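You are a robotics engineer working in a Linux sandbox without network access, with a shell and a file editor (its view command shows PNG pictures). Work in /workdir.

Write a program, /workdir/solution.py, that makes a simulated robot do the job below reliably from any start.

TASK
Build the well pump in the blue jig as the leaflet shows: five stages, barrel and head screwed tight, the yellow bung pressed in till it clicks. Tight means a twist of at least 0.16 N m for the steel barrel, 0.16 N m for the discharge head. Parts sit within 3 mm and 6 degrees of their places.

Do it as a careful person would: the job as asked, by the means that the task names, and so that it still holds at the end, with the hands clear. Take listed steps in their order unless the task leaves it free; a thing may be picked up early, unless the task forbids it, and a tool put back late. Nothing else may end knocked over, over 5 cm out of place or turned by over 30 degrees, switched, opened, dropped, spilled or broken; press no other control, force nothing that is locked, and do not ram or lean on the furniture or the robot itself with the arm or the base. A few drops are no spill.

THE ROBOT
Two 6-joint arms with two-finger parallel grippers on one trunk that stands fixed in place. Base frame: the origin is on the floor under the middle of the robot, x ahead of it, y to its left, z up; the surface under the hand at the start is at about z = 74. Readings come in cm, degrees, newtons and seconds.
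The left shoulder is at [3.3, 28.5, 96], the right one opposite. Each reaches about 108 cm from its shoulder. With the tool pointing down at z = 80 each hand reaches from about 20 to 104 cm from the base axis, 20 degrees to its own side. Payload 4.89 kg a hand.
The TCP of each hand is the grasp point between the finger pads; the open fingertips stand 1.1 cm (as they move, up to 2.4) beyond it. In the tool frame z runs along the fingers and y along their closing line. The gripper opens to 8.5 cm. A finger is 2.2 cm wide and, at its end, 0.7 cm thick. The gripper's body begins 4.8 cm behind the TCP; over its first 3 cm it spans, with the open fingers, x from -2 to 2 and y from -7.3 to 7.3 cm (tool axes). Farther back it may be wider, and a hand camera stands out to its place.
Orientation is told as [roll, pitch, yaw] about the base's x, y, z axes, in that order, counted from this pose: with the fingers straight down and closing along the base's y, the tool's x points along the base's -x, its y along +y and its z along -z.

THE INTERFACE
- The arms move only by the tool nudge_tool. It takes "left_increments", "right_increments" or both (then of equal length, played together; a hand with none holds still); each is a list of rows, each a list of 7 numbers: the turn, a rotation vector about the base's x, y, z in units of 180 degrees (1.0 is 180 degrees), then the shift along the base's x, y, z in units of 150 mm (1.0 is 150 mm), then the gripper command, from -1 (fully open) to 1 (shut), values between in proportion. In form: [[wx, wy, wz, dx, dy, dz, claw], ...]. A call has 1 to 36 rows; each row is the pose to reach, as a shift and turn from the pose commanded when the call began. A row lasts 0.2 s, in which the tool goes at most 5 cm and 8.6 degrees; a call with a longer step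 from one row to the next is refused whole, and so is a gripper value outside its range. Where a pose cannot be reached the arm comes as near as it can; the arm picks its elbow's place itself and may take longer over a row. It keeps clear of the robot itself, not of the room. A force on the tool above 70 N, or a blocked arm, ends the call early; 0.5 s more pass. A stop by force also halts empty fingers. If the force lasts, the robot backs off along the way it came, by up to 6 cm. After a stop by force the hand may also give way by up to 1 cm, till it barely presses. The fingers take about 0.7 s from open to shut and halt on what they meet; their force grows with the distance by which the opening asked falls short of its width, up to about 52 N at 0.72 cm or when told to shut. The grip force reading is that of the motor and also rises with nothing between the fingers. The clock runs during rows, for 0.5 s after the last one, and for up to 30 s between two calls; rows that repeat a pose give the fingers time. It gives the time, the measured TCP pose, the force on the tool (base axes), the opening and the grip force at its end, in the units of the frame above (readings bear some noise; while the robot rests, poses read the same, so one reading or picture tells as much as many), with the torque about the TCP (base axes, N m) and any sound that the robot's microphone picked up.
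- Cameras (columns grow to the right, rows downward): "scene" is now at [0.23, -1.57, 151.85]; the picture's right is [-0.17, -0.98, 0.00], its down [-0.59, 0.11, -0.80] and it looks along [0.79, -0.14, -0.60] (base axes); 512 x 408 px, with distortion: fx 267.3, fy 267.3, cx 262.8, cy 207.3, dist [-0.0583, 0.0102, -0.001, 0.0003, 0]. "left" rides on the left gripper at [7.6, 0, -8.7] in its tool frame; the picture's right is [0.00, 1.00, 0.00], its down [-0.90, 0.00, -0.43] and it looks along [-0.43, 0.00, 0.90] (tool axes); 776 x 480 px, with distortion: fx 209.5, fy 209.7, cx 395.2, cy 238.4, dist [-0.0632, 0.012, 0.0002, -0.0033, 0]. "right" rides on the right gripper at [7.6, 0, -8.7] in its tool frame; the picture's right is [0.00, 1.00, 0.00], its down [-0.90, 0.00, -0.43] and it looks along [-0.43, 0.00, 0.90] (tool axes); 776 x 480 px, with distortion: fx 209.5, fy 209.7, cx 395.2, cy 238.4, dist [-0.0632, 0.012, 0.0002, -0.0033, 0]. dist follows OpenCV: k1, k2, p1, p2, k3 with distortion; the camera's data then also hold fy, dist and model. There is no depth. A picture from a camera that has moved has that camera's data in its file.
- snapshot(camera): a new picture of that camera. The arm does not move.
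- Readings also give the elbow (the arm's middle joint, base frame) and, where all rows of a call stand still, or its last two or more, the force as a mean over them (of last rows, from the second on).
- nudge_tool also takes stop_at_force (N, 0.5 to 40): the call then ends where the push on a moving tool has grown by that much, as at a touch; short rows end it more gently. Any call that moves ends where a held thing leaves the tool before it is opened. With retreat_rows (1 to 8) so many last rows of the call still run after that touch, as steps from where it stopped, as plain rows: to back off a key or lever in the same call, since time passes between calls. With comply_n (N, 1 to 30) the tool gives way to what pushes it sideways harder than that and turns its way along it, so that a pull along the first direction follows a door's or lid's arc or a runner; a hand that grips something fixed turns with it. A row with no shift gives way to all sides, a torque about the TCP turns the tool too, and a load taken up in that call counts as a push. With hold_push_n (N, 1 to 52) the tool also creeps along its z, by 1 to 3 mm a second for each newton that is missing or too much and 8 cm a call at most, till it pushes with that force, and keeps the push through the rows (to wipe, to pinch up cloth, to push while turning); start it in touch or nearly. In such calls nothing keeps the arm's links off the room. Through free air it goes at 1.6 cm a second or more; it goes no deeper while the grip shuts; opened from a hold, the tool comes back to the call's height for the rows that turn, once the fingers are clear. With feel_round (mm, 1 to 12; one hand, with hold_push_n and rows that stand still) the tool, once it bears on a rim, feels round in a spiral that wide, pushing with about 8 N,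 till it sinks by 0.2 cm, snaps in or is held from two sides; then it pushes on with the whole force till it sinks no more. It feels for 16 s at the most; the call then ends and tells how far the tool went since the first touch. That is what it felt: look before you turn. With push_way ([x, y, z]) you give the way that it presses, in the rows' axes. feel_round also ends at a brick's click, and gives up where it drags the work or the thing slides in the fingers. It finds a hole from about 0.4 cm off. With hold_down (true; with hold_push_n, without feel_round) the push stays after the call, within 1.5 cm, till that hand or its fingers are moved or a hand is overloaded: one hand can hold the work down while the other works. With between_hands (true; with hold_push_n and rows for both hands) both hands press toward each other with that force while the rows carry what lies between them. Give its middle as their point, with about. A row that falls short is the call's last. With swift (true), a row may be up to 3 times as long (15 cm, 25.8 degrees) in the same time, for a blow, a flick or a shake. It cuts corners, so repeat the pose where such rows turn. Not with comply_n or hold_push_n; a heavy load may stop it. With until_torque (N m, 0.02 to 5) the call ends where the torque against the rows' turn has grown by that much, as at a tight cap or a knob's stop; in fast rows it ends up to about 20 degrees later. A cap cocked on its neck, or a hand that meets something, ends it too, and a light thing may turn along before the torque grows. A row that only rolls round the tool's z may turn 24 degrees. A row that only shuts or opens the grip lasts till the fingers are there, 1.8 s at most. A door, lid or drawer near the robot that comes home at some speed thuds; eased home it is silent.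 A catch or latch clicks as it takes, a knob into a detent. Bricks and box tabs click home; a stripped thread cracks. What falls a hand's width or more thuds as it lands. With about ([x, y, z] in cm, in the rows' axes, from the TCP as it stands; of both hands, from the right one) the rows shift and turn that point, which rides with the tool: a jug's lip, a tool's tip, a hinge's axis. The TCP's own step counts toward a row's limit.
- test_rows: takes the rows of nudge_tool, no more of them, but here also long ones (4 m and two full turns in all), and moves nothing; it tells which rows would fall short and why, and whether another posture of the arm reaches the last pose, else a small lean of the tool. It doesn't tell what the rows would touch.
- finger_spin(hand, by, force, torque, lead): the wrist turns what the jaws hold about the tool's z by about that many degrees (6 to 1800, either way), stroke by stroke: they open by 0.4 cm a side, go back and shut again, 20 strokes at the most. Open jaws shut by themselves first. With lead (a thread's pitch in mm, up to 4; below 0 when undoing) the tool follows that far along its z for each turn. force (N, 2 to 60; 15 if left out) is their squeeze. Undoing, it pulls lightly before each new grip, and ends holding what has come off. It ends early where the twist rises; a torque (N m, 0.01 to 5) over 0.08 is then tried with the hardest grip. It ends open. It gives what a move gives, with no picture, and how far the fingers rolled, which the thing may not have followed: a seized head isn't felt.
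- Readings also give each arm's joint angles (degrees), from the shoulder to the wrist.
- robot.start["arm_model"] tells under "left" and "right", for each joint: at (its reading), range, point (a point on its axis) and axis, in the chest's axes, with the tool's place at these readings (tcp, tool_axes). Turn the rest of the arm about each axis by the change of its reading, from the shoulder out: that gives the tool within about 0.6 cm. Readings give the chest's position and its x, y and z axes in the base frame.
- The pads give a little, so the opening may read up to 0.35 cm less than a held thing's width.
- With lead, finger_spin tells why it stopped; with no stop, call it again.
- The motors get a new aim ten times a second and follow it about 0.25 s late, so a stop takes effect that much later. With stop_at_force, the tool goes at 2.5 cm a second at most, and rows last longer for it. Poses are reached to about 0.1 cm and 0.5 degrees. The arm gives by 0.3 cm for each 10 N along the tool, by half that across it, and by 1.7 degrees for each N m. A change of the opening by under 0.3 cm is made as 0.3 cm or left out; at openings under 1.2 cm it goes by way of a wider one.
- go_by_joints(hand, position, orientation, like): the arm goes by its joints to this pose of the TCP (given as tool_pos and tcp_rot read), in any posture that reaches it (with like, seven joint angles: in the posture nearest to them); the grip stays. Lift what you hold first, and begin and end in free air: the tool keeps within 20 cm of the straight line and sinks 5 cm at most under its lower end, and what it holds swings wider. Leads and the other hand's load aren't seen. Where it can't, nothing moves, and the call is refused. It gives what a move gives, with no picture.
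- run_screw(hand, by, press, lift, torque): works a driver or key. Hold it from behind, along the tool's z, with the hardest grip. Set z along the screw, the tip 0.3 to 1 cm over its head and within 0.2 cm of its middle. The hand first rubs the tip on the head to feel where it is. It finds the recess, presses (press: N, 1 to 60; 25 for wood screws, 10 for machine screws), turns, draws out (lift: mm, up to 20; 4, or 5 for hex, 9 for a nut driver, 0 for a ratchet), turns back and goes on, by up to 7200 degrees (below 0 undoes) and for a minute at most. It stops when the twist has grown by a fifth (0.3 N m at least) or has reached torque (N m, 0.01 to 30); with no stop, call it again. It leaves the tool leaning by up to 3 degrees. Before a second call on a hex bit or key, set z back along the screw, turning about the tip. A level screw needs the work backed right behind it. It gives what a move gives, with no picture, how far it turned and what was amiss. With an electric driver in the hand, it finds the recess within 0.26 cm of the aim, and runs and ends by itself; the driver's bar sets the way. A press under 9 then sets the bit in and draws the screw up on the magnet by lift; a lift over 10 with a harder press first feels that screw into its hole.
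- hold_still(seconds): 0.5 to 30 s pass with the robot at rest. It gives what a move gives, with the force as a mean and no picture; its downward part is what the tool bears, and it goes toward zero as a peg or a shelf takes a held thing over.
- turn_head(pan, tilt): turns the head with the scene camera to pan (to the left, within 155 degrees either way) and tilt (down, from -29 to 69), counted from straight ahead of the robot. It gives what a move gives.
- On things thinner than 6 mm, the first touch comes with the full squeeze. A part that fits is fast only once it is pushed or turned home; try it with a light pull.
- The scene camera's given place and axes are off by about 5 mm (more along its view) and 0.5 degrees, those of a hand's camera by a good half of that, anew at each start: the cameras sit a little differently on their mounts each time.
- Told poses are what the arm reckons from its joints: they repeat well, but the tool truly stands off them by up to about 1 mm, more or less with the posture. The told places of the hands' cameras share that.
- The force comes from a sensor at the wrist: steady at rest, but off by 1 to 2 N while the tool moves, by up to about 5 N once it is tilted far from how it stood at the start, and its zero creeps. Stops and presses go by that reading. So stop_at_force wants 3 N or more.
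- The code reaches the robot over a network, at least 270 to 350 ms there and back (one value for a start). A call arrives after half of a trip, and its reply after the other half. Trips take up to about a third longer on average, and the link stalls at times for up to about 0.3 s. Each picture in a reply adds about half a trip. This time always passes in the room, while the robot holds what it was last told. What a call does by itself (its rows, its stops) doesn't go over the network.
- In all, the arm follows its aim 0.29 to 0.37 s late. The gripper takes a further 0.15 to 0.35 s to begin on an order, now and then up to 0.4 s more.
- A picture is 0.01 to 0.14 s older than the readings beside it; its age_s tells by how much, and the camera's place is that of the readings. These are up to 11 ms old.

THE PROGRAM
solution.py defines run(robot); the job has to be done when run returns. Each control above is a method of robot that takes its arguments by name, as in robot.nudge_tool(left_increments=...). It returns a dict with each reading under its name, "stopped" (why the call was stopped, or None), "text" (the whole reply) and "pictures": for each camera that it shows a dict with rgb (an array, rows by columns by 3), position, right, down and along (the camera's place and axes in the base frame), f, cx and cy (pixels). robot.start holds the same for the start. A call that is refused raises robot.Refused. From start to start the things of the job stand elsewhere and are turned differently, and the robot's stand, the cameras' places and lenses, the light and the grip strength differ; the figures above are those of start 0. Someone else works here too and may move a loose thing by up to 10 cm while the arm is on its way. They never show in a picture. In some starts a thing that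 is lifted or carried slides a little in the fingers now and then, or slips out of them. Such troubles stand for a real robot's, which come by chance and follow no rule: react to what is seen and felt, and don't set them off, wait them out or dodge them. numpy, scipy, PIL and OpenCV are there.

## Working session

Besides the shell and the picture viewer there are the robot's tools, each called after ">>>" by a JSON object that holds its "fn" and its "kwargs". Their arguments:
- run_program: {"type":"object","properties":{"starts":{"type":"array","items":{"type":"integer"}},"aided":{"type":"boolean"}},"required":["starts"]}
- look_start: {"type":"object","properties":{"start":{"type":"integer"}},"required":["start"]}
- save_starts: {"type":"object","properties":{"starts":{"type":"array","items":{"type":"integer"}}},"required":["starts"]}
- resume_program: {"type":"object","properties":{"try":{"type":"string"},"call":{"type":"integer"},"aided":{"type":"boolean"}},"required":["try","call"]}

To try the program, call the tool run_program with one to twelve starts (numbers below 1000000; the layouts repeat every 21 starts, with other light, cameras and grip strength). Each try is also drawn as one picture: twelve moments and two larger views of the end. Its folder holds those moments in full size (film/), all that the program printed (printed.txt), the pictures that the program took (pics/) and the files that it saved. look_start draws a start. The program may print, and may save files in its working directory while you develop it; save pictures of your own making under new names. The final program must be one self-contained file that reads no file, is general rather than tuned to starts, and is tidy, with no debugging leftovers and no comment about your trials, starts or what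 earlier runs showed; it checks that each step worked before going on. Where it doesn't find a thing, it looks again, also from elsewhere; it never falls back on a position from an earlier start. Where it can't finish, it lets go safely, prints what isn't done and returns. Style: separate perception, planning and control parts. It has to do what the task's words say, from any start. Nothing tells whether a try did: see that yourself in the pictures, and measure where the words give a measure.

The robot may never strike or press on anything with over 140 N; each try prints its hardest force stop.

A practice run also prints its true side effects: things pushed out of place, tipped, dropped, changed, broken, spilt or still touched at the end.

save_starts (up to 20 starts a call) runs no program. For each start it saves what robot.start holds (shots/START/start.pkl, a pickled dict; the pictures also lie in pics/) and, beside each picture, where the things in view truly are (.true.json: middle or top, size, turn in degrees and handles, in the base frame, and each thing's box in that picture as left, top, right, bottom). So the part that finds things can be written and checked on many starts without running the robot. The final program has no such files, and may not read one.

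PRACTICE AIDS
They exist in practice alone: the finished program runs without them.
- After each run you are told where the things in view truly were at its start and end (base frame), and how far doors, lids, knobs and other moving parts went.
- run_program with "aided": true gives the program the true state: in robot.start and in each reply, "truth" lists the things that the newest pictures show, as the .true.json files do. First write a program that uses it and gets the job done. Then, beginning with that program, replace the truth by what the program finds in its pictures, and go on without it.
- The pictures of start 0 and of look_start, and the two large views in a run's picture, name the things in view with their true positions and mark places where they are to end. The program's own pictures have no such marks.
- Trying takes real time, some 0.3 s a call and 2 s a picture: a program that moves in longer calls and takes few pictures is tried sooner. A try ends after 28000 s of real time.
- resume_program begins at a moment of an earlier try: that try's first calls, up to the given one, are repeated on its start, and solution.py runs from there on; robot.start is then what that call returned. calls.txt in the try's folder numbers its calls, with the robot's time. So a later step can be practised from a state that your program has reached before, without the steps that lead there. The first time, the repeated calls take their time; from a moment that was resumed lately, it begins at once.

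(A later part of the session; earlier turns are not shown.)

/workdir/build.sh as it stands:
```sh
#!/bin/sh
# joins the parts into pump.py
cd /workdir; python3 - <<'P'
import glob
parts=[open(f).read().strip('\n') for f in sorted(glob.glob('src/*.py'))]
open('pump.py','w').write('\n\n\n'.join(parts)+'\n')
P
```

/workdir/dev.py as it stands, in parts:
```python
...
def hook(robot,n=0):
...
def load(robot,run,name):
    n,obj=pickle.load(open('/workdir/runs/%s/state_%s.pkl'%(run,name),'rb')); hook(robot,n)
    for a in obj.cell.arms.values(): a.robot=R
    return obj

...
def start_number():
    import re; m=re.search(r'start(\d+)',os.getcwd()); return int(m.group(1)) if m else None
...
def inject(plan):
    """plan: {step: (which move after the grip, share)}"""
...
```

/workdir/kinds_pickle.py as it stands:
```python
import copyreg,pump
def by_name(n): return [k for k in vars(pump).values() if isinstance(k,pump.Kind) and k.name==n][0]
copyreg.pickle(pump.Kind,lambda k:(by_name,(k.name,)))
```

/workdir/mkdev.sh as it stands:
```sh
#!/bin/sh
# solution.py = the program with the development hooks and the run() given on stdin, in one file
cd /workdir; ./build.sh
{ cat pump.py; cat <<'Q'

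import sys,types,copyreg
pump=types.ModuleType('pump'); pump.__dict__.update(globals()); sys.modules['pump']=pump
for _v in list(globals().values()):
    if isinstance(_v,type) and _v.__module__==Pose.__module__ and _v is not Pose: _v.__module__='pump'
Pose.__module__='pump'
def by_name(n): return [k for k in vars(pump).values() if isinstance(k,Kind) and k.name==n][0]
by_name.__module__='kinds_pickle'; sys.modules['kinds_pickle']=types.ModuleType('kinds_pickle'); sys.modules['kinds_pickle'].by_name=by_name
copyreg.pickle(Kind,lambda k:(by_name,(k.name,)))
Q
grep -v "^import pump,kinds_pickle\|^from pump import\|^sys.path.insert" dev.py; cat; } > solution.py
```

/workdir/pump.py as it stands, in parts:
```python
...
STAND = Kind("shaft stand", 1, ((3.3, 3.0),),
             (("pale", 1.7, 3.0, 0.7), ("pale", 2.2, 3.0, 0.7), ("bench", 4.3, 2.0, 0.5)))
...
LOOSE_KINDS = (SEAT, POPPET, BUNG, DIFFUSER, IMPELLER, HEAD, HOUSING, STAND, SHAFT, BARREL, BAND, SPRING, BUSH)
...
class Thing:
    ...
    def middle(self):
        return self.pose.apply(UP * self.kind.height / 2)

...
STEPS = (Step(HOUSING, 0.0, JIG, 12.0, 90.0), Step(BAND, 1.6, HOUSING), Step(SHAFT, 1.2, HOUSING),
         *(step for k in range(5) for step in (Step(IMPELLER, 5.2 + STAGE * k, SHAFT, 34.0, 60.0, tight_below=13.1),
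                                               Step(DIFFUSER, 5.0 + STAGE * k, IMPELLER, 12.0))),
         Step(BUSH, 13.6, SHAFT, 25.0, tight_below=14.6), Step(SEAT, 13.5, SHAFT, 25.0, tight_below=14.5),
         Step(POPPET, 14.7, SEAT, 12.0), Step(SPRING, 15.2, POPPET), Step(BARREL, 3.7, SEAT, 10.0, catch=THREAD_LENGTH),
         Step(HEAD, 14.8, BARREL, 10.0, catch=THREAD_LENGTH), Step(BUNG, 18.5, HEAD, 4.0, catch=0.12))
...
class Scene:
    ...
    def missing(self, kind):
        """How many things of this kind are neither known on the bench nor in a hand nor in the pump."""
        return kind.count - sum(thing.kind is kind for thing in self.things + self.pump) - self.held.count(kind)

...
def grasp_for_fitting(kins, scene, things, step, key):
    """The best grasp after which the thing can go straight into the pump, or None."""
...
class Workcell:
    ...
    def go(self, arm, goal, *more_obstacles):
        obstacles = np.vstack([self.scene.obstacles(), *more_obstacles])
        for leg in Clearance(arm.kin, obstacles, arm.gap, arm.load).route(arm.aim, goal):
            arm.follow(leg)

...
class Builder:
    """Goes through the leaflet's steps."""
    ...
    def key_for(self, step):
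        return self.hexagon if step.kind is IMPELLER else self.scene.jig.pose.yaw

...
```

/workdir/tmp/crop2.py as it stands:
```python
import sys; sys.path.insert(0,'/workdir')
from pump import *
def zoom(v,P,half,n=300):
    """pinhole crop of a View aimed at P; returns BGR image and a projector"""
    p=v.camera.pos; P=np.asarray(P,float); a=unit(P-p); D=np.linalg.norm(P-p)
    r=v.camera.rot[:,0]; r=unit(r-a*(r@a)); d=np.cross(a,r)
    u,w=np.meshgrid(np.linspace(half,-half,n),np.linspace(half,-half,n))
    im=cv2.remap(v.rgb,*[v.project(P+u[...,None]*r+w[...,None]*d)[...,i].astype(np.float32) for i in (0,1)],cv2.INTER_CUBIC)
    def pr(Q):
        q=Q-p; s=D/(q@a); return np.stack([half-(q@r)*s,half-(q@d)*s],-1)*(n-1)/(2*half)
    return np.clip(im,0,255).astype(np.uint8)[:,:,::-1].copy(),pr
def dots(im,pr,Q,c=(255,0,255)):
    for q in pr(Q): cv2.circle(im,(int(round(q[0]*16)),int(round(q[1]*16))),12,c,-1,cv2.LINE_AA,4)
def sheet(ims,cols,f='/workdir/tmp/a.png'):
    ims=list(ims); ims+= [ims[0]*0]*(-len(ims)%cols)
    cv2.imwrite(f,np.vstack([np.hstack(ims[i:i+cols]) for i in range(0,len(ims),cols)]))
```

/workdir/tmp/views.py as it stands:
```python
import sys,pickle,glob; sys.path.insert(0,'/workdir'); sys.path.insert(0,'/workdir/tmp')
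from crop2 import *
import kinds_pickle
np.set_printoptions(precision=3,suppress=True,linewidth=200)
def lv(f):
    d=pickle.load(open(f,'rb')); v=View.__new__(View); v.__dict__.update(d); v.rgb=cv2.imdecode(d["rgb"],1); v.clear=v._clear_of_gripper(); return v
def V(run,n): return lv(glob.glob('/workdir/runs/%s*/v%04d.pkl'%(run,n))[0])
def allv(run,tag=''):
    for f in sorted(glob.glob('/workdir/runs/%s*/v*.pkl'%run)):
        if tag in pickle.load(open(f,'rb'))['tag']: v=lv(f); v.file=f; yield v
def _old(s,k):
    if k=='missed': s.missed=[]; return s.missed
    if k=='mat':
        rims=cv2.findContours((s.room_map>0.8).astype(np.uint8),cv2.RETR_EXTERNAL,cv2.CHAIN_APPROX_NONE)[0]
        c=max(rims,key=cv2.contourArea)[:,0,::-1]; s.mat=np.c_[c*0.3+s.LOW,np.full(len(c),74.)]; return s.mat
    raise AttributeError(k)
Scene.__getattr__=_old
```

>>> {"fn": "run_program", "kwargs": {"starts": [84,85,86,87,88,89,90,91,92,93], "aided": true}}

```text
start 84: the program ran to its end; ended at 750 s after 408 calls; force stops 0; side effects: none; picture: runs/022_start84/film.png
truly, at the start (base frame, cm): suction housing middle [81.4, 21.5, 76.6], turned -124.0 degrees; strainer band middle [81.3, -25.9, 75.0], turned 156.0 degrees; pump shaft middle [94.5, 20.0, 81.4], turned -90.0 degrees; stage impeller middle [103.3, 24.0, 74.8], turned 178.0 degrees; stage diffuser middle [71.8, -13.0, 75.0], turned 26.0 degrees; stage impeller middle [87.4, 44.8, 74.8], turned -8.0 degrees; stage diffuser middle [66.6, -34.1, 75.0], turned -56.0 degrees; stage impeller middle [82.4, 33.4, 74.8], turned -172.0 degrees; stage diffuser middle [68.3, -46.3, 75.0], turned -163.0 degrees; stage impeller middle [91.2, -15.6, 74.8], turned 88.0 degrees; stage diffuser middle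 [68.8, -22.2, 75.0], turned -116.0 degrees; stage impeller middle [104.3, 34.7, 74.8], turned -39.0 degrees; stage diffuser middle [79.0, -36.2, 75.0], turned -157.0 degrees; bronze bush middle [74.6, 11.4, 74.7], turned 11.0 degrees; valve seat middle [74.5, 2.5, 75.0], turned -2.0 degrees; valve poppet middle [72.8, 32.6, 74.9], turned -143.0 degrees
truly, at the end (base frame, cm): suction housing middle [81.4, 21.5, 76.6], turned -124.0 degrees; strainer band middle [81.3, -25.9, 75.0], turned 156.0 degrees; pump shaft middle [74.0, 46.0, 81.0], turned -95.0 degrees; stage impeller middle [103.3, 24.0, 74.8], turned 178.0 degrees; stage diffuser middle [71.8, -13.0, 75.0], turned 26.0 degrees; stage impeller middle [87.4, 44.8, 74.8], turned -8.0 degrees; stage diffuser middle [86.1, 10.1, 75.0], turned 144.0 degrees; stage impeller middle [82.4, 33.4, 74.8], turned -172.0 degrees; stage diffuser middle [74.0, -50.0, 75.0], turned -166.0 degrees; stage impeller middle [91.2, -15.6, 74.8], turned 88.0 degrees; stage diffuser middle [68.8, -22.2, 75.0], turned -116.0 degrees; stage impeller middle [104.3, 34.7, 74.8], turned -39.0 degrees; stage diffuser middle [79.0, -36.2, 75.0], turned -157.0 degrees; bronze bush middle [74.6, 11.4, 74.7], turned 11.0 degrees; valve seat middle [74.5, 2.5, 75.0], turned -2.0 degrees; valve poppet middle [70.0, 32.0, 74.9], turned -143.0 degrees
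flip diffuser 106 lean 145
  lies [([86.0, 10.0, 75.0], 132.0, 180, 74.0)]
  regained diffuser 139 238 true tilt 0 off [ 0.06  0.02 -0.03]
stand pump shaft 285 [([74.0, 46.0, 81.0], -96.0, 0, 74.0)]
  regained pump shaft 285 300 true tilt 0 off [-0.03 -0.03  0.  ]
slide steel barrel seen 343
  regained steel barrel 343 382 true tilt [] off []
FAILED topple valve poppet 402 TypeError("unsupported operand type(s) for @: 'NoneType' and 'Pose'")

start 85: the program ran to its end; ended at 710 s after 361 calls; force stops 0; side effects: none; picture: runs/022_start85/film.png
truly, at the start (base frame, cm): suction housing middle [88.2, -9.4, 76.6], turned 162.0 degrees; strainer band middle [77.8, -6.0, 75.0], turned -147.0 degrees; pump shaft middle [94.5, 30.0, 81.4], turned -90.0 degrees; stage impeller middle [72.1, 17.5, 74.8], turned -35.0 degrees; stage diffuser middle [68.1, -4.4, 75.0], turned -135.0 degrees; stage impeller middle [85.3, 22.4, 74.8], turned -179.0 degrees; stage diffuser middle [76.7, -19.2, 75.0], turned -57.0 degrees; stage impeller middle [80.7, 31.0, 74.8], turned -9.0 degrees; stage diffuser middle [85.7, -40.8, 75.0], turned -53.0 degrees; stage impeller middle [95.3, 48.2, 74.8], turned -29.0 degrees; stage diffuser middle [65.3, -18.2, 75.0], turned -158.0 degrees; stage impeller middle [90.1, 37.2, 74.8], turned -159.0 degrees; stage diffuser middle [70.2, -33.2, 75.0], turned 79.0 degrees; bronze bush middle [65.3, 24.4, 74.7], turned 164.0 degrees; valve seat middle [96.7, 19.4, 75.0], turned 52.0 degrees; valve poppet middle [103.9, 38.2, 74.9], turned 111.0 degrees
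truly, at the end (base frame, cm): suction housing middle [88.2, -9.4, 76.6], turned 162.0 degrees; strainer band middle [77.8, -6.0, 75.0], turned -147.0 degrees; pump shaft middle [94.5, 30.0, 81.4], turned -90.0 degrees; stage impeller middle [74.0, 18.1, 74.8], turned -56.0 degrees; stage diffuser middle [68.1, -4.4, 75.0], turned -135.0 degrees; stage impeller middle [85.3, 22.4, 74.8], turned -179.0 degrees; stage diffuser middle [76.7, -19.2, 75.0], turned -57.0 degrees; stage impeller middle [80.7, 31.0, 74.8], turned -9.0 degrees; stage diffuser middle [85.7, -40.8, 75.0], turned -53.0 degrees; stage impeller middle [95.3, 48.2, 74.8], turned -29.0 degrees; stage diffuser middle [72.0, -48.0, 75.0], turned 175.0 degrees; stage impeller middle [90.1, 37.2, 74.8], turned -159.0 degrees; stage diffuser middle [72.0, -33.9, 75.0], turned 78.0 degrees; bronze bush middle [65.3, 24.4, 74.7], turned 164.0 degrees; valve seat middle [96.7, 19.4, 75.0], turned 52.0 degrees; valve poppet middle [103.9, 38.2, 74.9], turned 111.0 degrees
flip impeller 109 lean 145
  lies [([74.0, 17.9, 74.8], 170.0, 180, 74.0)]
  regained impeller 135 196 true tilt 0 off [0.01 0.01 0.03]
stand steel barrel 261 []
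  regained steel barrel 261 276 true tilt [] off []
FAILED topple discharge head 295 TypeError("unsupported operand type(s) for @: 'NoneType' and 'Pose'")
slide diffuser seen 318
  regained diffuser 318 355 true tilt 0 off [ 0.02 -0.04 -0.  ]

start 86: the program ran to its end; ended at 904 s after 442 calls; force stops 0; side effects: none; picture: runs/022_start86/film.png
truly, at the start (base frame, cm): suction housing middle [88.6, 15.7, 76.6], turned -175.0 degrees; strainer band middle [75.3, 3.6, 75.0], turned -91.0 degrees; pump shaft middle [94.5, 25.0, 81.4], turned -90.0 degrees; stage impeller middle [77.0, 12.4, 74.8], turned -60.0 degrees; stage diffuser middle [86.7, -26.0, 75.0], turned -155.0 degrees; stage impeller middle [72.5, -3.9, 74.8], turned -180.0 degrees; stage diffuser middle [72.4, -39.7, 75.0], turned -24.0 degrees; stage impeller middle [94.8, 40.2, 74.8], turned 85.0 degrees; stage diffuser middle [77.7, -21.3, 75.0], turned -92.0 degrees; stage impeller middle [72.5, 31.5, 74.8], turned 88.0 degrees; stage diffuser middle [89.8, -34.7, 75.0], turned 97.0 degrees; stage impeller middle [83.9, 48.1, 74.8], turned -74.0 degrees; stage diffuser middle [99.6, -25.6, 75.0], turned -85.0 degrees; bronze bush middle [97.9, 45.7, 74.7], turned -150.0 degrees; valve seat middle [83.9, 30.6, 75.0], turned -94.0 degrees; valve poppet middle [67.9, 21.4, 74.9], turned 80.0 degrees
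truly, at the end (base frame, cm): suction housing middle [88.0, 14.0, 76.6], turned -146.0 degrees; strainer band middle [75.3, 3.6, 75.0], turned -91.0 degrees; pump shaft middle [72.0, 44.1, 81.0], turned -97.0 degrees; stage impeller middle [77.0, 12.4, 74.8], turned -60.0 degrees; stage diffuser middle [86.7, -26.0, 75.0], turned -155.0 degrees; stage impeller middle [72.5, -3.9, 74.8], turned -180.0 degrees; stage diffuser middle [74.0, -36.0, 75.0], turned 23.0 degrees; stage impeller middle [94.8, 40.2, 74.8], turned 85.0 degrees; stage diffuser middle [77.7, -21.3, 75.0], turned -92.0 degrees; stage impeller middle [72.5, 31.5, 74.8], turned 88.0 degrees; stage diffuser middle [89.8, -34.7, 75.0], turned 97.0 degrees; stage impeller middle [83.9, 48.1, 74.8], turned -74.0 degrees; stage diffuser middle [99.6, -25.6, 75.0], turned -85.0 degrees; valve seat middle [83.9, 30.6, 75.0], turned -94.0 degrees; valve poppet middle [67.9, 21.4, 74.9], turned 80.0 degrees; valve spring middle [101.5, 14.0, 74.8], turned -36.0 degrees
flip yellow bung 106 lean 145
  lies []
dropped 156
dropped 196
  regained yellow bung 137 232 true tilt [] off []
slide pump shaft seen 259
  regained pump shaft 259 299 true tilt 0 off [-0.05  0.02  0.03]
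FAILED topple suction housing 322 TypeError("unsupported operand type(s) for @: 'NoneType' and 'Pose'")
flip diffuser 348 lean 145
  lies [([74.1, -36.1, 75.0], 122.0, 178, 74.0)]
  regained diffuser 377 436 true tilt 0 off [-0.01  0.05 -0.01]

start 87: the program ran to its end; ended at 585 s after 308 calls; force stops 0; side effects: none; picture: runs/022_start87/film.png
truly, at the start (base frame, cm): suction housing middle [78.8, 18.3, 76.6], turned 82.0 degrees; strainer band middle [97.6, -11.5, 75.0], turned 82.0 degrees; pump shaft middle [94.5, 25.0, 81.4], turned -90.0 degrees; stage impeller middle [65.2, -10.2, 74.8], turned -12.0 degrees; stage diffuser middle [84.0, -27.4, 75.0], turned 18.0 degrees; stage impeller middle [68.6, 37.1, 74.8], turned -124.0 degrees; stage diffuser middle [66.6, -37.3, 75.0], turned -45.0 degrees; stage impeller middle [75.8, 28.5, 74.8], turned 4.0 degrees; stage diffuser middle [67.3, 3.5, 75.0], turned 173.0 degrees; stage impeller middle [89.8, 19.8, 74.8], turned -88.0 degrees; stage diffuser middle [87.6, -37.0, 75.0], turned -122.0 degrees; stage impeller middle [78.1, 9.1, 74.8], turned 77.0 degrees; stage diffuser middle [68.0, -24.3, 75.0], turned 0.0 degrees; bronze bush middle [73.7, 2.8, 74.7], turned -105.0 degrees; valve seat middle [96.3, 12.4, 75.0], turned -10.0 degrees; valve poppet middle [88.6, 12.6, 74.9], turned 53.0 degrees
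truly, at the end (base frame, cm): suction housing middle [70.0, 18.0, 76.6], turned 95.0 degrees; strainer band middle [97.6, -11.5, 75.0], turned 82.0 degrees; pump shaft middle [94.5, 25.0, 81.4], turned -90.0 degrees; stage impeller middle [65.2, -10.2, 74.8], turned -12.0 degrees; stage diffuser middle [84.0, -27.4, 75.0], turned 18.0 degrees; stage impeller middle [68.6, 37.1, 74.8], turned -124.0 degrees; stage diffuser middle [66.6, -37.3, 75.0], turned -45.0 degrees; stage impeller middle [75.8, 28.5, 74.8], turned 4.0 degrees; stage diffuser middle [67.3, 3.5, 75.0], turned 173.0 degrees; stage impeller middle [89.8, 19.8, 74.8], turned -88.0 degrees; stage diffuser middle [87.6, -37.0, 75.0], turned -122.0 degrees; stage impeller middle [78.1, 9.1, 74.8], turned 77.0 degrees; stage diffuser middle [68.0, -24.3, 75.0], turned 0.0 degrees; bronze bush middle [73.7, 2.8, 74.7], turned -105.0 degrees; valve seat middle [96.3, 12.4, 75.0], turned -10.0 degrees; valve poppet middle [88.6, 12.6, 74.9], turned 53.0 degrees
flip discharge head 108 lean 145
  lies []
  regained discharge head 135 197 true tilt [] off []
FAILED topple yellow bung 215 TypeError("unsupported operand type(s) for @: 'NoneType' and 'Pose'")
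FAILED topple valve spring 234 TypeError("unsupported operand type(s) for @: 'NoneType' and 'Pose'")
slide suction housing seen 260
  regained suction housing 260 302 true tilt 0 off [ 0.05 -0.01 -0.04]

start 88: the program ran to its end; ended at 592 s after 314 calls; force stops 0; side effects: none; picture: runs/022_start88/film.png
truly, at the start (base frame, cm): suction housing middle [95.9, 4.3, 76.6], turned 89.0 degrees; strainer band middle [66.9, 8.9, 75.0], turned 39.0 degrees; pump shaft middle [94.5, 30.0, 81.4], turned -90.0 degrees; stage impeller middle [81.7, -12.3, 74.8], turned -103.0 degrees; stage diffuser middle [98.2, -39.8, 75.0], turned -161.0 degrees; stage impeller middle [85.1, 48.0, 74.8], turned 12.0 degrees; stage diffuser middle [72.5, -16.8, 75.0], turned -94.0 degrees; stage impeller middle [67.9, 28.5, 74.8], turned 23.0 degrees; stage diffuser middle [65.9, -41.5, 75.0], turned -41.0 degrees; stage impeller middle [81.0, 33.8, 74.8], turned -136.0 degrees; stage diffuser middle [66.8, -7.9, 75.0], turned -115.0 degrees; stage impeller middle [73.7, 44.8, 74.8], turned 144.0 degrees; stage diffuser middle [85.9, -24.7, 75.0], turned -37.0 degrees; bronze bush middle [77.5, 18.9, 74.7], turned -30.0 degrees; valve seat middle [85.0, 21.9, 75.0], turned -31.0 degrees; valve poppet middle [95.0, 15.9, 74.9], turned -32.0 degrees
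truly, at the end (base frame, cm): suction housing middle [95.9, 4.3, 76.6], turned 89.0 degrees; strainer band middle [66.9, 8.9, 75.0], turned 39.0 degrees; pump shaft middle [85.9, 22.0, 81.0], turned -115.0 degrees; stage impeller middle [81.7, -12.3, 74.8], turned -103.0 degrees; stage diffuser middle [98.2, -39.8, 75.0], turned -161.0 degrees; stage impeller middle [85.1, 48.0, 74.8], turned 12.0 degrees; stage diffuser middle [72.5, -16.8, 75.0], turned -94.0 degrees; stage impeller middle [67.9, 28.5, 74.8], turned 23.0 degrees; stage diffuser middle [65.9, -41.5, 75.0], turned -41.0 degrees; stage impeller middle [81.0, 33.8, 74.8], turned -136.0 degrees; stage diffuser middle [66.8, -7.9, 75.0], turned -115.0 degrees; stage impeller middle [73.7, 44.8, 74.8], turned 144.0 degrees; stage diffuser middle [85.9, -24.7, 75.0], turned -37.0 degrees; bronze bush middle [75.9, 20.0, 74.7], turned -37.0 degrees; valve seat middle [73.9, 0.0, 75.0], turned -68.0 degrees; valve poppet middle [95.0, 15.9, 74.9], turned -32.0 degrees
flip valve seat 108 lean 145
  lies [([74.1, 0.1, 75.0], 136.0, 180, 74.0)]
  regained valve seat 137 200 true tilt 0 off [-0.06 -0.01  0.04]
FAILED topple pump shaft 223 TypeError("unsupported operand type(s) for @: 'NoneType' and 'Pose'")
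FAILED topple bronze bush 242 TypeError("unsupported operand type(s) for @: 'NoneType' and 'Pose'")
slide discharge head seen 265
  regained discharge head 265 308 true tilt [] off []

start 89: the program ran to its end; ended at 577 s after 305 calls; force stops 0; side effects: none; picture: runs/022_start89/film.png
truly, at the start (base frame, cm): suction housing middle [96.2, 37.0, 76.6], turned 7.0 degrees; strainer band middle [68.1, -9.2, 75.0], turned 67.0 degrees; pump shaft middle [94.5, 25.0, 81.4], turned -90.0 degrees; stage impeller middle [74.6, -0.3, 74.8], turned -101.0 degrees; stage diffuser middle [96.0, -2.9, 75.0], turned -116.0 degrees; stage impeller middle [104.4, 29.9, 74.8], turned 98.0 degrees; stage diffuser middle [105.2, -25.3, 75.0], turned 137.0 degrees; stage impeller middle [76.2, 10.1, 74.8], turned -27.0 degrees; stage diffuser middle [83.4, -13.2, 75.0], turned -28.0 degrees; stage impeller middle [85.3, 33.5, 74.8], turned 95.0 degrees; stage diffuser middle [66.1, 2.4, 75.0], turned -77.0 degrees; stage impeller middle [66.6, 30.0, 74.8], turned 21.0 degrees; stage diffuser middle [92.4, -31.3, 75.0], turned 77.0 degrees; bronze bush middle [69.6, 37.4, 74.7], turned -92.0 degrees; valve seat middle [87.6, 17.7, 75.0], turned 105.0 degrees; valve poppet middle [65.4, 44.6, 74.9], turned -160.0 degrees
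truly, at the end (base frame, cm): suction housing middle [96.2, 37.0, 76.6], turned 7.0 degrees; strainer band middle [70.0, -9.9, 75.0], turned 67.0 degrees; pump shaft middle [94.5, 25.0, 81.4], turned -90.0 degrees; stage impeller middle [74.6, -0.3, 74.8], turned -101.0 degrees; stage diffuser middle [96.0, -2.9, 75.0], turned -116.0 degrees; stage impeller middle [104.4, 29.9, 74.8], turned 98.0 degrees; stage diffuser middle [105.2, -25.3, 75.0], turned 137.0 degrees; stage impeller middle [76.2, 10.1, 74.8], turned -27.0 degrees; stage diffuser middle [83.4, -13.2, 75.0], turned -28.0 degrees; stage impeller middle [85.3, 33.5, 74.8], turned 95.0 degrees; stage diffuser middle [67.9, 5.9, 75.0], turned -78.0 degrees; stage impeller middle [70.0, 28.0, 74.8], turned 13.0 degrees; stage diffuser middle [92.4, -31.3, 75.0], turned 77.0 degrees; valve seat middle [87.6, 17.7, 75.0], turned 105.0 degrees; valve poppet middle [81.9, 48.0, 74.9], turned 70.0 degrees; valve spring middle [78.1, 20.8, 74.8], turned -25.0 degrees
flip valve poppet 108 lean 145
  lies [([80.0, -25.9, 74.9], -94.0, 180, 74.0)]
  regained valve poppet 137 194 true tilt 0 off [-0.04 -0.02  0.03]
FAILED topple diffuser 213 TypeError("unsupported operand type(s) for @: 'NoneType' and 'Pose'")
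FAILED topple strainer band 232 TypeError("unsupported operand type(s) for @: 'NoneType' and 'Pose'")
slide impeller seen 257
  regained impeller 257 299 true tilt 0 off [-0.02 -0.    0.04]

start 90: the program ran to its end; ended at 576 s after 304 calls; force stops 0; side effects: none; picture: runs/022_start90/film.png
truly, at the start (base frame, cm): suction housing middle [90.1, 1.6, 76.6], turned 17.0 degrees; strainer band middle [78.1, -26.8, 75.0], turned 140.0 degrees; pump shaft middle [94.5, 15.0, 81.4], turned -90.0 degrees; stage impeller middle [75.4, 25.5, 74.8], turned 161.0 degrees; stage diffuser middle [67.3, -22.5, 75.0], turned 113.0 degrees; stage impeller middle [85.1, 24.4, 74.8], turned 147.0 degrees; stage diffuser middle [89.9, -29.8, 75.0], turned -41.0 degrees; stage impeller middle [97.6, 33.5, 74.8], turned 164.0 degrees; stage diffuser middle [100.7, -30.4, 75.0], turned -93.0 degrees; stage impeller middle [84.2, 36.3, 74.8], turned 37.0 degrees; stage diffuser middle [71.3, -40.2, 75.0], turned 115.0 degrees; stage impeller middle [70.8, 9.8, 74.8], turned -79.0 degrees; stage diffuser middle [95.0, -47.9, 75.0], turned 120.0 degrees; bronze bush middle [79.9, 1.6, 74.7], turned 48.0 degrees; valve seat middle [95.5, -19.4, 75.0], turned 102.0 degrees; valve poppet middle [78.4, 7.3, 74.9], turned 174.0 degrees
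truly, at the end (base frame, cm): suction housing middle [90.1, 1.6, 76.6], turned 17.0 degrees; strainer band middle [78.1, -26.8, 75.0], turned 140.0 degrees; pump shaft middle [82.0, 16.0, 81.0], turned -119.0 degrees; stage impeller middle [75.4, 25.5, 74.8], turned 161.0 degrees; stage diffuser middle [67.3, -22.5, 75.0], turned 113.0 degrees; stage impeller middle [85.1, 24.4, 74.8], turned 147.0 degrees; stage diffuser middle [89.9, -29.8, 75.0], turned -41.0 degrees; stage impeller middle [97.6, 33.5, 74.8], turned 164.0 degrees; stage diffuser middle [100.7, -30.4, 75.0], turned -93.0 degrees; stage impeller middle [84.2, 36.3, 74.8], turned 37.0 degrees; stage diffuser middle [71.3, -40.2, 75.0], turned 115.0 degrees; stage impeller middle [70.0, 13.9, 74.8], turned -52.0 degrees; stage diffuser middle [95.0, -47.9, 75.0], turned 120.0 degrees; bronze bush middle [79.9, 1.6, 74.7], turned 48.0 degrees; valve seat middle [94.0, -22.0, 75.0], turned 101.0 degrees; valve poppet middle [78.4, 7.3, 74.9], turned 174.0 degrees
FAILED topple impeller 100 TypeError("unsupported operand type(s) for @: 'NoneType' and 'Pose'")
FAILED topple valve seat 119 TypeError("unsupported operand type(s) for @: 'NoneType' and 'Pose'")
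flip yellow bung 145 lean 145
  lies []
  regained yellow bung 177 236 true tilt [] off []
stand pump shaft 283 [([82.0, 15.9, 81.0], -119.0, 0, 74.0)]
  regained pump shaft 283 298 true tilt 0 off [-0.09 -0.05  0.02]

start 91: the program ran to its end; ended at 590 s after 306 calls; force stops 0; side effects: none; picture: runs/022_start91/film.png
truly, at the start (base frame, cm): suction housing middle [85.1, -12.2, 76.6], turned -7.0 degrees; strainer band middle [76.5, -17.6, 75.0], turned -80.0 degrees; pump shaft middle [94.5, 25.0, 81.4], turned -90.0 degrees; stage impeller middle [80.7, 18.5, 74.8], turned 4.0 degrees; stage diffuser middle [97.0, -4.7, 75.0], turned 111.0 degrees; stage impeller middle [88.7, 36.4, 74.8], turned 4.0 degrees; stage diffuser middle [98.6, -22.7, 75.0], turned 66.0 degrees; stage impeller middle [111.2, 26.7, 74.8], turned 64.0 degrees; stage diffuser middle [73.4, -0.3, 75.0], turned -140.0 degrees; stage impeller middle [72.5, 33.8, 74.8], turned 113.0 degrees; stage diffuser middle [73.4, -36.6, 75.0], turned -98.0 degrees; stage impeller middle [81.1, 29.6, 74.8], turned -157.0 degrees; stage diffuser middle [77.8, -27.8, 75.0], turned -176.0 degrees; bronze bush middle [66.2, 41.1, 74.7], turned -179.0 degrees; valve seat middle [66.8, 10.5, 75.0], turned -141.0 degrees; valve poppet middle [93.8, 42.7, 74.9], turned -100.0 degrees
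truly, at the end (base frame, cm): suction housing middle [88.0, -16.0, 76.6], turned -11.0 degrees; strainer band middle [76.5, -17.6, 75.0], turned -80.0 degrees; pump shaft middle [94.5, 25.0, 81.4], turned -90.0 degrees; stage impeller middle [80.7, 18.5, 74.8], turned 4.0 degrees; stage diffuser middle [97.0, -4.7, 75.0], turned 111.0 degrees; stage impeller middle [88.7, 36.4, 74.8], turned 4.0 degrees; stage diffuser middle [98.6, -22.7, 75.0], turned 66.0 degrees; stage impeller middle [111.2, 26.7, 74.8], turned 64.0 degrees; stage diffuser middle [73.4, -0.3, 75.0], turned -140.0 degrees; stage impeller middle [72.5, 33.8, 74.8], turned 113.0 degrees; stage diffuser middle [72.0, -42.0, 75.0], turned -103.0 degrees; stage impeller middle [81.1, 29.6, 74.8], turned -157.0 degrees; stage diffuser middle [77.8, -27.8, 75.0], turned -176.0 degrees; bronze bush middle [66.2, 41.1, 74.7], turned -179.0 degrees; valve seat middle [66.8, 10.5, 75.0], turned -141.0 degrees; valve poppet middle [93.8, 42.7, 74.9], turned -100.0 degrees
FAILED topple diffuser 99 TypeError("unsupported operand type(s) for @: 'NoneType' and 'Pose'")
FAILED topple suction housing 121 TypeError("unsupported operand type(s) for @: 'NoneType' and 'Pose'")
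flip discharge head 147 lean 145
  lies []
  regained discharge head 177 238 true tilt [] off []
slide yellow bung seen 261
  regained yellow bung 261 300 true tilt [] off []

start 92: the program ran to its end; ended at 522 s after 262 calls; force stops 0; side effects: none; picture: runs/022_start92/film.png
truly, at the start (base frame, cm): suction housing middle [76.1, 17.6, 76.6], turned 8.0 degrees; strainer band middle [101.6, -36.3, 75.0], turned -179.0 degrees; pump shaft middle [94.5, 30.0, 81.4], turned -90.0 degrees; stage impeller middle [66.4, 16.2, 74.8], turned 42.0 degrees; stage diffuser middle [68.3, -10.5, 75.0], turned -171.0 degrees; stage impeller middle [76.2, 25.4, 74.8], turned 85.0 degrees; stage diffuser middle [94.2, -9.7, 75.0], turned -115.0 degrees; stage impeller middle [65.8, 44.8, 74.8], turned 123.0 degrees; stage diffuser middle [78.9, -30.0, 75.0], turned -99.0 degrees; stage impeller middle [64.8, 24.7, 74.8], turned 73.0 degrees; stage diffuser middle [67.4, -31.1, 75.0], turned 127.0 degrees; stage impeller middle [91.7, 52.1, 74.8], turned 38.0 degrees; stage diffuser middle [92.1, -31.4, 75.0], turned 26.0 degrees; bronze bush middle [89.8, 35.8, 74.7], turned -48.0 degrees; valve seat middle [99.2, 16.1, 75.0], turned 136.0 degrees; valve poppet middle [78.7, 43.9, 74.9], turned 86.0 degrees
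truly, at the end (base frame, cm): suction housing middle [76.1, 17.6, 76.6], turned 8.0 degrees; strainer band middle [101.6, -36.3, 75.0], turned -179.0 degrees; pump shaft middle [94.5, 30.0, 81.4], turned -90.0 degrees; stage impeller middle [66.4, 16.2, 74.8], turned 42.0 degrees; stage diffuser middle [68.3, -10.5, 75.0], turned -171.0 degrees; stage impeller middle [76.2, 25.4, 74.8], turned 85.0 degrees; stage diffuser middle [94.2, -9.7, 75.0], turned -115.0 degrees; stage impeller middle [70.1, 36.0, 74.8], turned 123.0 degrees; stage diffuser middle [78.9, -30.0, 75.0], turned -99.0 degrees; stage impeller middle [70.0, 5.9, 74.8], turned 21.0 degrees; stage diffuser middle [67.4, -31.1, 75.0], turned 127.0 degrees; stage impeller middle [91.7, 52.1, 74.8], turned 38.0 degrees; stage diffuser middle [92.1, -31.4, 75.0], turned 26.0 degrees; bronze bush middle [82.0, 34.0, 74.7], turned -50.0 degrees; valve seat middle [99.2, 16.1, 75.0], turned 136.0 degrees; valve poppet middle [80.0, 46.1, 74.9], turned 87.0 degrees
flip impeller 108 lean 145
  lies [([70.0, 6.0, 74.8], 45.0, 180, 74.0)]
  regained impeller 136 199 true tilt 0 off [-0.01  0.05 -0.04]
FAILED topple bronze bush 218 TypeError("unsupported operand type(s) for @: 'NoneType' and 'Pose'")
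FAILED topple valve poppet 237 TypeError("unsupported operand type(s) for @: 'NoneType' and 'Pose'")
FAILED topple valve spring 256 TypeError("unsupported operand type(s) for @: 'NoneType' and 'Pose'")

start 93: the program ran to its end; ended at 552 s after 265 calls; force stops 0; side effects: none; picture: runs/022_start93/film.png
truly, at the start (base frame, cm): suction housing middle [96.1, 13.2, 76.6], turned 19.0 degrees; strainer band middle [70.7, 9.7, 75.0], turned 85.0 degrees; pump shaft middle [94.5, 25.0, 81.4], turned -90.0 degrees; stage impeller middle [99.0, -0.1, 74.8], turned -115.0 degrees; stage diffuser middle [68.8, -24.8, 75.0], turned 6.0 degrees; stage impeller middle [78.3, 47.4, 74.8], turned -63.0 degrees; stage diffuser middle [77.1, -24.2, 75.0], turned -102.0 degrees; stage impeller middle [83.5, 12.7, 74.8], turned -63.0 degrees; stage diffuser middle [74.7, -8.9, 75.0], turned -43.0 degrees; stage impeller middle [70.2, 17.1, 74.8], turned -106.0 degrees; stage diffuser middle [88.1, -53.0, 75.0], turned 149.0 degrees; stage impeller middle [86.4, 39.4, 74.8], turned -65.0 degrees; stage diffuser middle [83.9, -36.2, 75.0], turned 152.0 degrees; bronze bush middle [74.9, 28.0, 74.7], turned -134.0 degrees; valve seat middle [97.5, -16.7, 75.0], turned -63.0 degrees; valve poppet middle [84.4, 30.9, 74.9], turned -5.0 degrees
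truly, at the end (base frame, cm): suction housing middle [96.1, 13.2, 76.6], turned 19.0 degrees; strainer band middle [70.7, 9.7, 75.0], turned 85.0 degrees; pump shaft middle [93.9, 49.9, 81.0], turned -94.0 degrees; stage impeller middle [99.0, -0.1, 74.8], turned -115.0 degrees; stage diffuser middle [70.1, 0.0, 75.0], turned -162.0 degrees; stage impeller middle [78.3, 47.4, 74.8], turned -63.0 degrees; stage diffuser middle [72.0, -24.0, 75.0], turned -101.0 degrees; stage impeller middle [83.5, 12.7, 74.8], turned -63.0 degrees; stage diffuser middle [74.7, -8.9, 75.0], turned -43.0 degrees; stage impeller middle [70.2, 17.1, 74.8], turned -106.0 degrees; stage diffuser middle [88.1, -53.0, 75.0], turned 149.0 degrees; stage impeller middle [86.4, 39.4, 74.8], turned -65.0 degrees; stage diffuser middle [83.9, -36.2, 75.0], turned 152.0 degrees; valve seat middle [97.5, -16.7, 75.0], turned -63.0 degrees; valve poppet middle [84.4, 30.9, 74.9], turned -5.0 degrees; valve spring middle [78.5, 35.6, 74.8], turned 94.0 degrees
flip diffuser 106 lean 145
  lies [([70.0, -0.1, 75.0], 65.0, 180, 74.0)]
  regained diffuser 136 197 true tilt 0 off [-0.   -0.06 -0.01]
FAILED topple discharge head 217 TypeError("unsupported operand type(s) for @: 'NoneType' and 'Pose'")
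FAILED topple pump shaft 240 TypeError("unsupported operand type(s) for @: 'NoneType' and 'Pose'")
FAILED topple yellow bung 259 TypeError("unsupported operand type(s) for @: 'NoneType' and 'Pose'")
```

```bash
cd /workdir; cat > tmp/t64.py <<'P'
import sys,time; sys.path.insert(0,'/workdir/tmp')
from views import *
for d in sorted(glob.glob('runs/022_*')):
    n,b=pickle.load(open(d+'/state_b0.pkl','rb')); s=b.scene; c=b.cell; bad=[]
    for t in s.things:
        if t.kind is STAND or not t.standing: continue
        if t.middle[0]<99 and abs(t.middle[1])<48: continue
        st=[x for x in STEPS if x.kind is t.kind][-1]
        g=grasp_for_fitting(c.kins,s,[t],st,b.key_for(st))
        bad.append((t.kind.name[-6:],t.middle[:2].round().tolist(),g and (g.hand[0],round(g.load.lean))))
    print(d[5:],len(s.things),[k.name for k in LOOSE_KINDS if s.missing(k)],bad,flush=True)
P
python3 tmp/t64.py; awk '/EXERCISE flip yellow/,/EXERCISE slide/' runs/022_start86/log.txt | grep -v LOOK | sed -n '28,75p' | cut -c1-210
```

```text
022_start84 21 [] [('w bung', [89.0, -51.0], ('r', 35)), ('peller', [103.0, 24.0], ('l', 35)), ('peller', [104.0, 35.0], ('l', 35))]
022_start85 21 [] [('poppet', [104.0, 38.0], ('l', 35)), ('w bung', [103.0, -18.0], ('r', 35)), ('peller', [95.0, 48.0], ('l', 35))]
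022_start86 21 [] [('ffuser', [100.0, -26.0], ('r', 35)), ('peller', [84.0, 48.0], ('l', 35)), ('spring', [101.0, 14.0], ('l', 35))]
022_start87 21 [] []
022_start88 21 [] [('spring', [89.0, 54.0], ('l', 35))]
022_start89 21 [] [('ffuser', [105.0, -25.0], ('r', 35)), ('peller', [104.0, 30.0], ('l', 35))]
022_start90 21 [] [('ffuser', [101.0, -30.0], ('r', 35))]
022_start91 20 ['diffuser'] [('peller', [111.0, 27.0], ('l', 50))]
022_start92 21 [] [('e seat', [99.0, 16.0], ('l', 35)), ('peller', [92.0, 52.0], ('l', 35)), ('r band', [102.0, -36.0], ('r', 35)), ('spring', [70.0, 52.0], ('l', 35))]
022_start93 21 [] [('ffuser', [88.0, -53.0], ('r', 35)), ('peller', [99.0, -0.0], ('r', 35))]
125 t246 l look_from/travel/go n1 tcp [68.77 -4.86 80.57] az -176 off [0.04 0.04 0.07] F [-0.3 -0.9  0.4] T [ 0.11 -0.03 -0.04] gap 5.21 0.1 
128 t249 l look_from/travel/go n1 tcp [68.71 -4.87 82.94] az -176 off [-0.07 -0.01 -0.06] F [-0.5 -1.5  0.4] T [ 0.18 -0.06 -0.12] gap 5.21 0.0 
129 t252 l look_from/travel/go n9 tcp [74.35 -4.93 82.94] az -117 off [-0.03  0.05 -0.06] F [ 1.  -2.  -0.5] T [ 0.19  0.17 -0.17] gap 5.21 0.1 
130 t253 l look_from/travel/go n1 tcp [74.34 -5.   80.47] az -117 off [-0.04 -0.02 -0.03] F [ 1.2 -1.9 -0.1] T [ 0.2   0.19 -0.16] gap 5.21 0.0 
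133 t256 l look_from/travel/go n2 tcp [74.32 -4.97 86.  ] az -117 off [-0.02  0.02  0.  ] F [ 1.1 -1.8 -0.4] T [ 0.16  0.18 -0.17] gap 5.21 0.1 
134 t259 l look_from/travel/go n9 tcp [64.53 -5.56 86.02] az -57 off [-0.02 -0.01  0.02] F [ 1.6 -0.7 -0.4] T [ 0.04  0.17 -0.12] gap 5.21 0.1 
135 t260 l look_from/travel/go n2 tcp [64.56 -5.51 80.46] az -57 off [ 0.01  0.04 -0.04] F [ 0.9 -1.  -0.2] T [ 0.08  0.1  -0.03] gap 5.21 0.1 
SEARCH 137 yellow bung r9 1s [('yellow bung', [69.9, -14.0, 75.0], 180, 94, 0.85, 'T')] gone [] []
TRACE 0 137 True
138 t270 l travel/park/go n20 tcp [54.99 47.93 97.97] az -50 off [-0.01 -0.07 -0.03] F [ 1.2 -0.9 -0.8] T [ 0.05  0.11 -0.06] gap 5.21 0.1 
139 t277 r grip/travel/go n32 tcp [ 69.63 -13.23  82.93] az -65 off [-0.03  0.11 -0.07] F [0.6 0.6 0.2] T [-0.02  0.04 -0.03] gap 5.29 0.1 
140 t278 r grip/travel/go n2 tcp [ 69.68 -13.23  79.51] az -65 off [ 0.02  0.11 -0.05] F [0.9 0.7 0.7] T [ 0.03  0.13 -0.06] gap 5.29 0.0 
143 t281 r take/grip/move n1 tcp [ 69.68 -13.37  79.54] az -65 off [ 0.02 -0.03 -0.02] F [ 1.   0.1 -0.3] T [ 0.02  0.1  -0.06] gap 5.29 0.1 
144 t284 r bring_out/take/grip/feel n7 tcp [ 69.63 -13.35  76.89] az -65 off [-0.03 -0.01  0.03] F [1.  0.8 0.2] T [-0.04  0.1  -0.07] gap 5.29 0.1 
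145 t285 r take/grip/shut/set_gap n1 tcp [ 69.63 -13.36  76.88] az -65 off [-0.03 -0.02  0.02] F [ 0.8  0.3 -0.1] T [-0.03  0.06 -0.04] gap 3.51 60.8 
147 t289 r take/grip/move n4 part [ 69.94 -14.03  78.47] az -65 off [ 0.02 -0.04 -0.05] F [1.2 0.4 0.2] T [ 0.01  0.16 -0.1 ] gap 3.51 60.8 
148 t294 r hand_over/travel/go n20 part [69.02 -0.   85.  ] az 76 off [ 0.02 -0.   -0.  ] F [-4.5  1.5 -1.8] T [ 0.07 -0.21 -0.6 ] gap 3.51 61.1 
150 t303 l bring_out/hand_over/go n36 tcp [71.97  8.66 87.55] az -76 off [ 0.03 -0.1   0.02] F [ 1.9 -2.1 -0.5] T [-0.01  0.14 -0.23] gap 3.48 0.0 
151 t308 l fetch/bring_out/hand_over/feel n20 tcp [69.8   3.31 86.04] az -76 off [ 0.03 -0.07  0.02] F [ 1.9 -2.4 -1.3] T [-0.11  0.09 -0.21] gap 3.48 0.1 
152 t310 l fetch/bring_out/hand_over/set_gap n1 tcp [69.8   3.32 86.02] az -76 off [ 0.03 -0.06 -0.  ] F [ 2.  -1.7 -1.3] T [ 0.06  0.14 -0.3 ] gap 1.92 60.6 
153 t312 r bring_out/hand_over/let_go/set_gap n1 tcp [68.8  -1.   85.45] az 76 off [ 0.   -0.02  0.01] F [-5.1  1.8 -1.5] T [ 0.05 -0.21 -0.7 ] gap 5.0 0.2 
154 t314 r bring_out/hand_over/move n6 tcp [66.65 -6.32 83.91] az 76 off [ 0.03  0.04 -0.02] F [-5.3  2.5 -2. ] T [ 0.07 -0.24 -0.75] gap 5.0 0.0 
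155 t319 r travel/park/go n24 tcp [ 54.97 -48.    98.  ] az 50 off [-0.03  0.    0.  ] F [-1.2  1.7 -0.1] T [-0.19 -0.12 -0.19] gap 5.0 0.1 
   # 156 stopped in row 36 (left hand): the held thing left the tool; the commanded pose is now the measured one
156 t328 l put_down/travel/go n37 part [ 70.43 -13.75  77.25] az -81 off [0.24 0.28 0.23] F [ 1.8 -1.3 -0.4] T [ 0.09  0.23 -0.16] gap 0.0 48.2 STOP 
157 t329 l flip/regain/let_go/set_gap n1 tcp [ 70.16 -13.11  80.78] az -81 off [ 0.01  0.02 -0.01] F [ 1.9 -1.4 -0.4] T [ 0.11  0.24 -0.17] gap 3.48 0.0 
STATE trace0_157 157
158 t331 l overlook/travel/go n3 tcp [ 70.1  -13.11  91.02] az -81 off [-0.05  0.02  0.02] F [ 1.6 -1.8 -0.8] T [ 0.14  0.18 -0.14] gap 3.48 0.0 
159 t333 l look_from/travel/go n4 tcp [66.88 -7.59 90.98] az -61 off [-0.01  0.03 -0.02] F [ 1.3 -1.3 -0.5] T [ 0.09  0.14 -0.08] gap 3.48 0.1 
162 t336 l look_from/travel/go n5 tcp [71.02 -6.78 91.09] az -95 off [ 0.   -0.01  0.09] F [ 1.5 -1.4 -0.4] T [ 0.1   0.2  -0.15] gap 3.48 0.1 
165 t340 l look_from/travel/go n5 tcp [74.88 -8.41 90.9 ] az -132 off [-0.    0.04 -0.1 ] F [ 0.9 -1.3  0.3] T [ 0.14  0.12 -0.13] gap 3.48 0.1 
SEARCH 167 yellow bung r20 1s [('yellow bung', [65.0, -17.9, 75.4], 125, -99, 0.7, 'T')] gone [] []
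168 t344 l look_from/travel/go n3 tcp [ 71.34 -11.1   82.03] az -150 off [-0.02 -0.03  0.  ] F [ 0.4 -1.9  0.4] T [ 0.26  0.05 -0.14] gap 3.48 0.1 
171 t348 l look_from/travel/go n6 tcp [67.71 -8.26 82.04] az -106 off [ 0.06 -0.    0.01] F [ 1.8 -1.9  0.4] T [ 0.26  0.21 -0.2 ] gap 3.48 0.1 
174 t353 l look_from/travel/go n7 tcp [60.14 -9.1  82.03] az -61 off [-0.06  0.01  0.  ] F [ 1.1 -1.1 -0.3] T [ 0.08  0.14 -0.07] gap 3.48 0.0 
SEARCH 176 yellow bung r9 1s [('yellow bung', [65.0, -17.6, 75.4], 125, 88, 0.89, 'T')] gone [] []
TRACE 0 176 True
177 t361 l travel/park/go n20 tcp [54.99 48.   97.95] az -50 off [-0.01  0.   -0.05] F [ 1.5 -0.8 -0.2] T [ 0.06  0.15 -0.08] gap 3.48 0.0 
178 t367 r grip/travel/go n28 tcp [ 64.97 -18.12  82.99] az -87 off [ 0.    0.05 -0.01] F [-0.7 -0.1  1.3] T [ 0.03 -0.1   0.  ] gap 5.29 0.0 
179 t368 r grip/travel/go n1 tcp [ 64.97 -18.13  80.94] az -87 off [ 0.    0.04 -0.02] F [-0.2 -0.3  1.3] T [ 0.08 -0.02  0.  ] gap 5.29 0.0 
182 t372 r take/grip/move n1 tcp [ 64.98 -18.22  80.97] az -92 off [ 0.01 -0.05  0.01] F [-0.3 -0.2  1.6] T [ 0.04 -0.04  0.02] gap 5.29 0.1 
183 t374 r bring_out/take/grip/feel n10 tcp [ 64.96 -18.23  77.03] az -93 off [-0.01 -0.06 -0.03] F [ 0.3 -0.5  1.9] T [ 0.09  0.04 -0.01] gap 5.29 0.0 
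184 t376 r take/grip/shut/set_gap n1 tcp [ 64.96 -18.23  77.07] az -93 off [-0.01 -0.06  0.01] F [-0.4 -0.2  2.6] T [ 0.06 -0.03  0.  ] gap 3.56 60.6 
186 t380 r take/grip/move n4 part [ 64.97 -18.45  78.44] az -93 off [ 0.02  0.03 -0.04] F [ 0.2 -0.1  0.3] T [0.03 0.04 0.  ] gap 3.56 60.5 
187 t384 r hand_over/travel/go n17 part [68.98  0.03 84.96] az 70 off [-0.01  0.03 -0.04] F [-3.9  1.6 -2.1] T [ 0.11 -0.31 -0.53] gap 3.51 60.1 
190 t395 l bring_out/hand_over/go n39 tcp [71.18  7.65 90.15] az -70 off [ 0.04 -0.08 -0.07] F [ 1.9 -2.1 -0.9] T [-0.02  0.14 -0.19] gap 3.48 0.1 
191 t400 l fetch/bring_out/hand_over/feel n21 tcp [69.45  2.98 86.88] az -70 off [ 0.02 -0.04 -0.03] F [ 1.8 -2.2 -0.8] T [ 0.    0.14 -0.17] gap 3.48 0.0 
192 t402 l fetch/bring_out/hand_over/set_gap n1 tcp [69.44  2.99 86.95] az -70 off [ 0.01 -0.03  0.04] F [ 1.5 -1.8  1. ] T [ 0.06  0.02 -0.15] gap 1.97 60.9 
```

```bash
cd /workdir; ./mkdev.sh <<'P'
PLAN={105:{0:(2,0.5),9:(2,0.9),16:(2,0.9)},106:{1:(2,0.9),10:(2,0.9),15:(2,0.9)},107:{2:(1,0.5),13:(2,0.9),19:(2,0.9)},
108:{2:(2,0.6),14:(2,0.9),18:(2,0.5)},109:{4:(1,0.5),17:(1,0.5),19:(3,0.5)},110:{5:(3,0.5),17:(2,0.5),16:(1,0.5)},
111:{6:(2,0.9),13:(1,0.5),18:(3,0.5)},112:{11:(2,0.9),15:(3,0.5),1:(1,0.5)},113:{12:(3,0.5),16:(3,0.5),0:(1,0.5)},114:{7:(4,0.5),14:(3,0.5),13:(3,0.5)}}
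def run(robot):
    b=Builder(hook(robot)); inject(PLAN[start_number()]); go(b)
P
```

```text
(no output)
```

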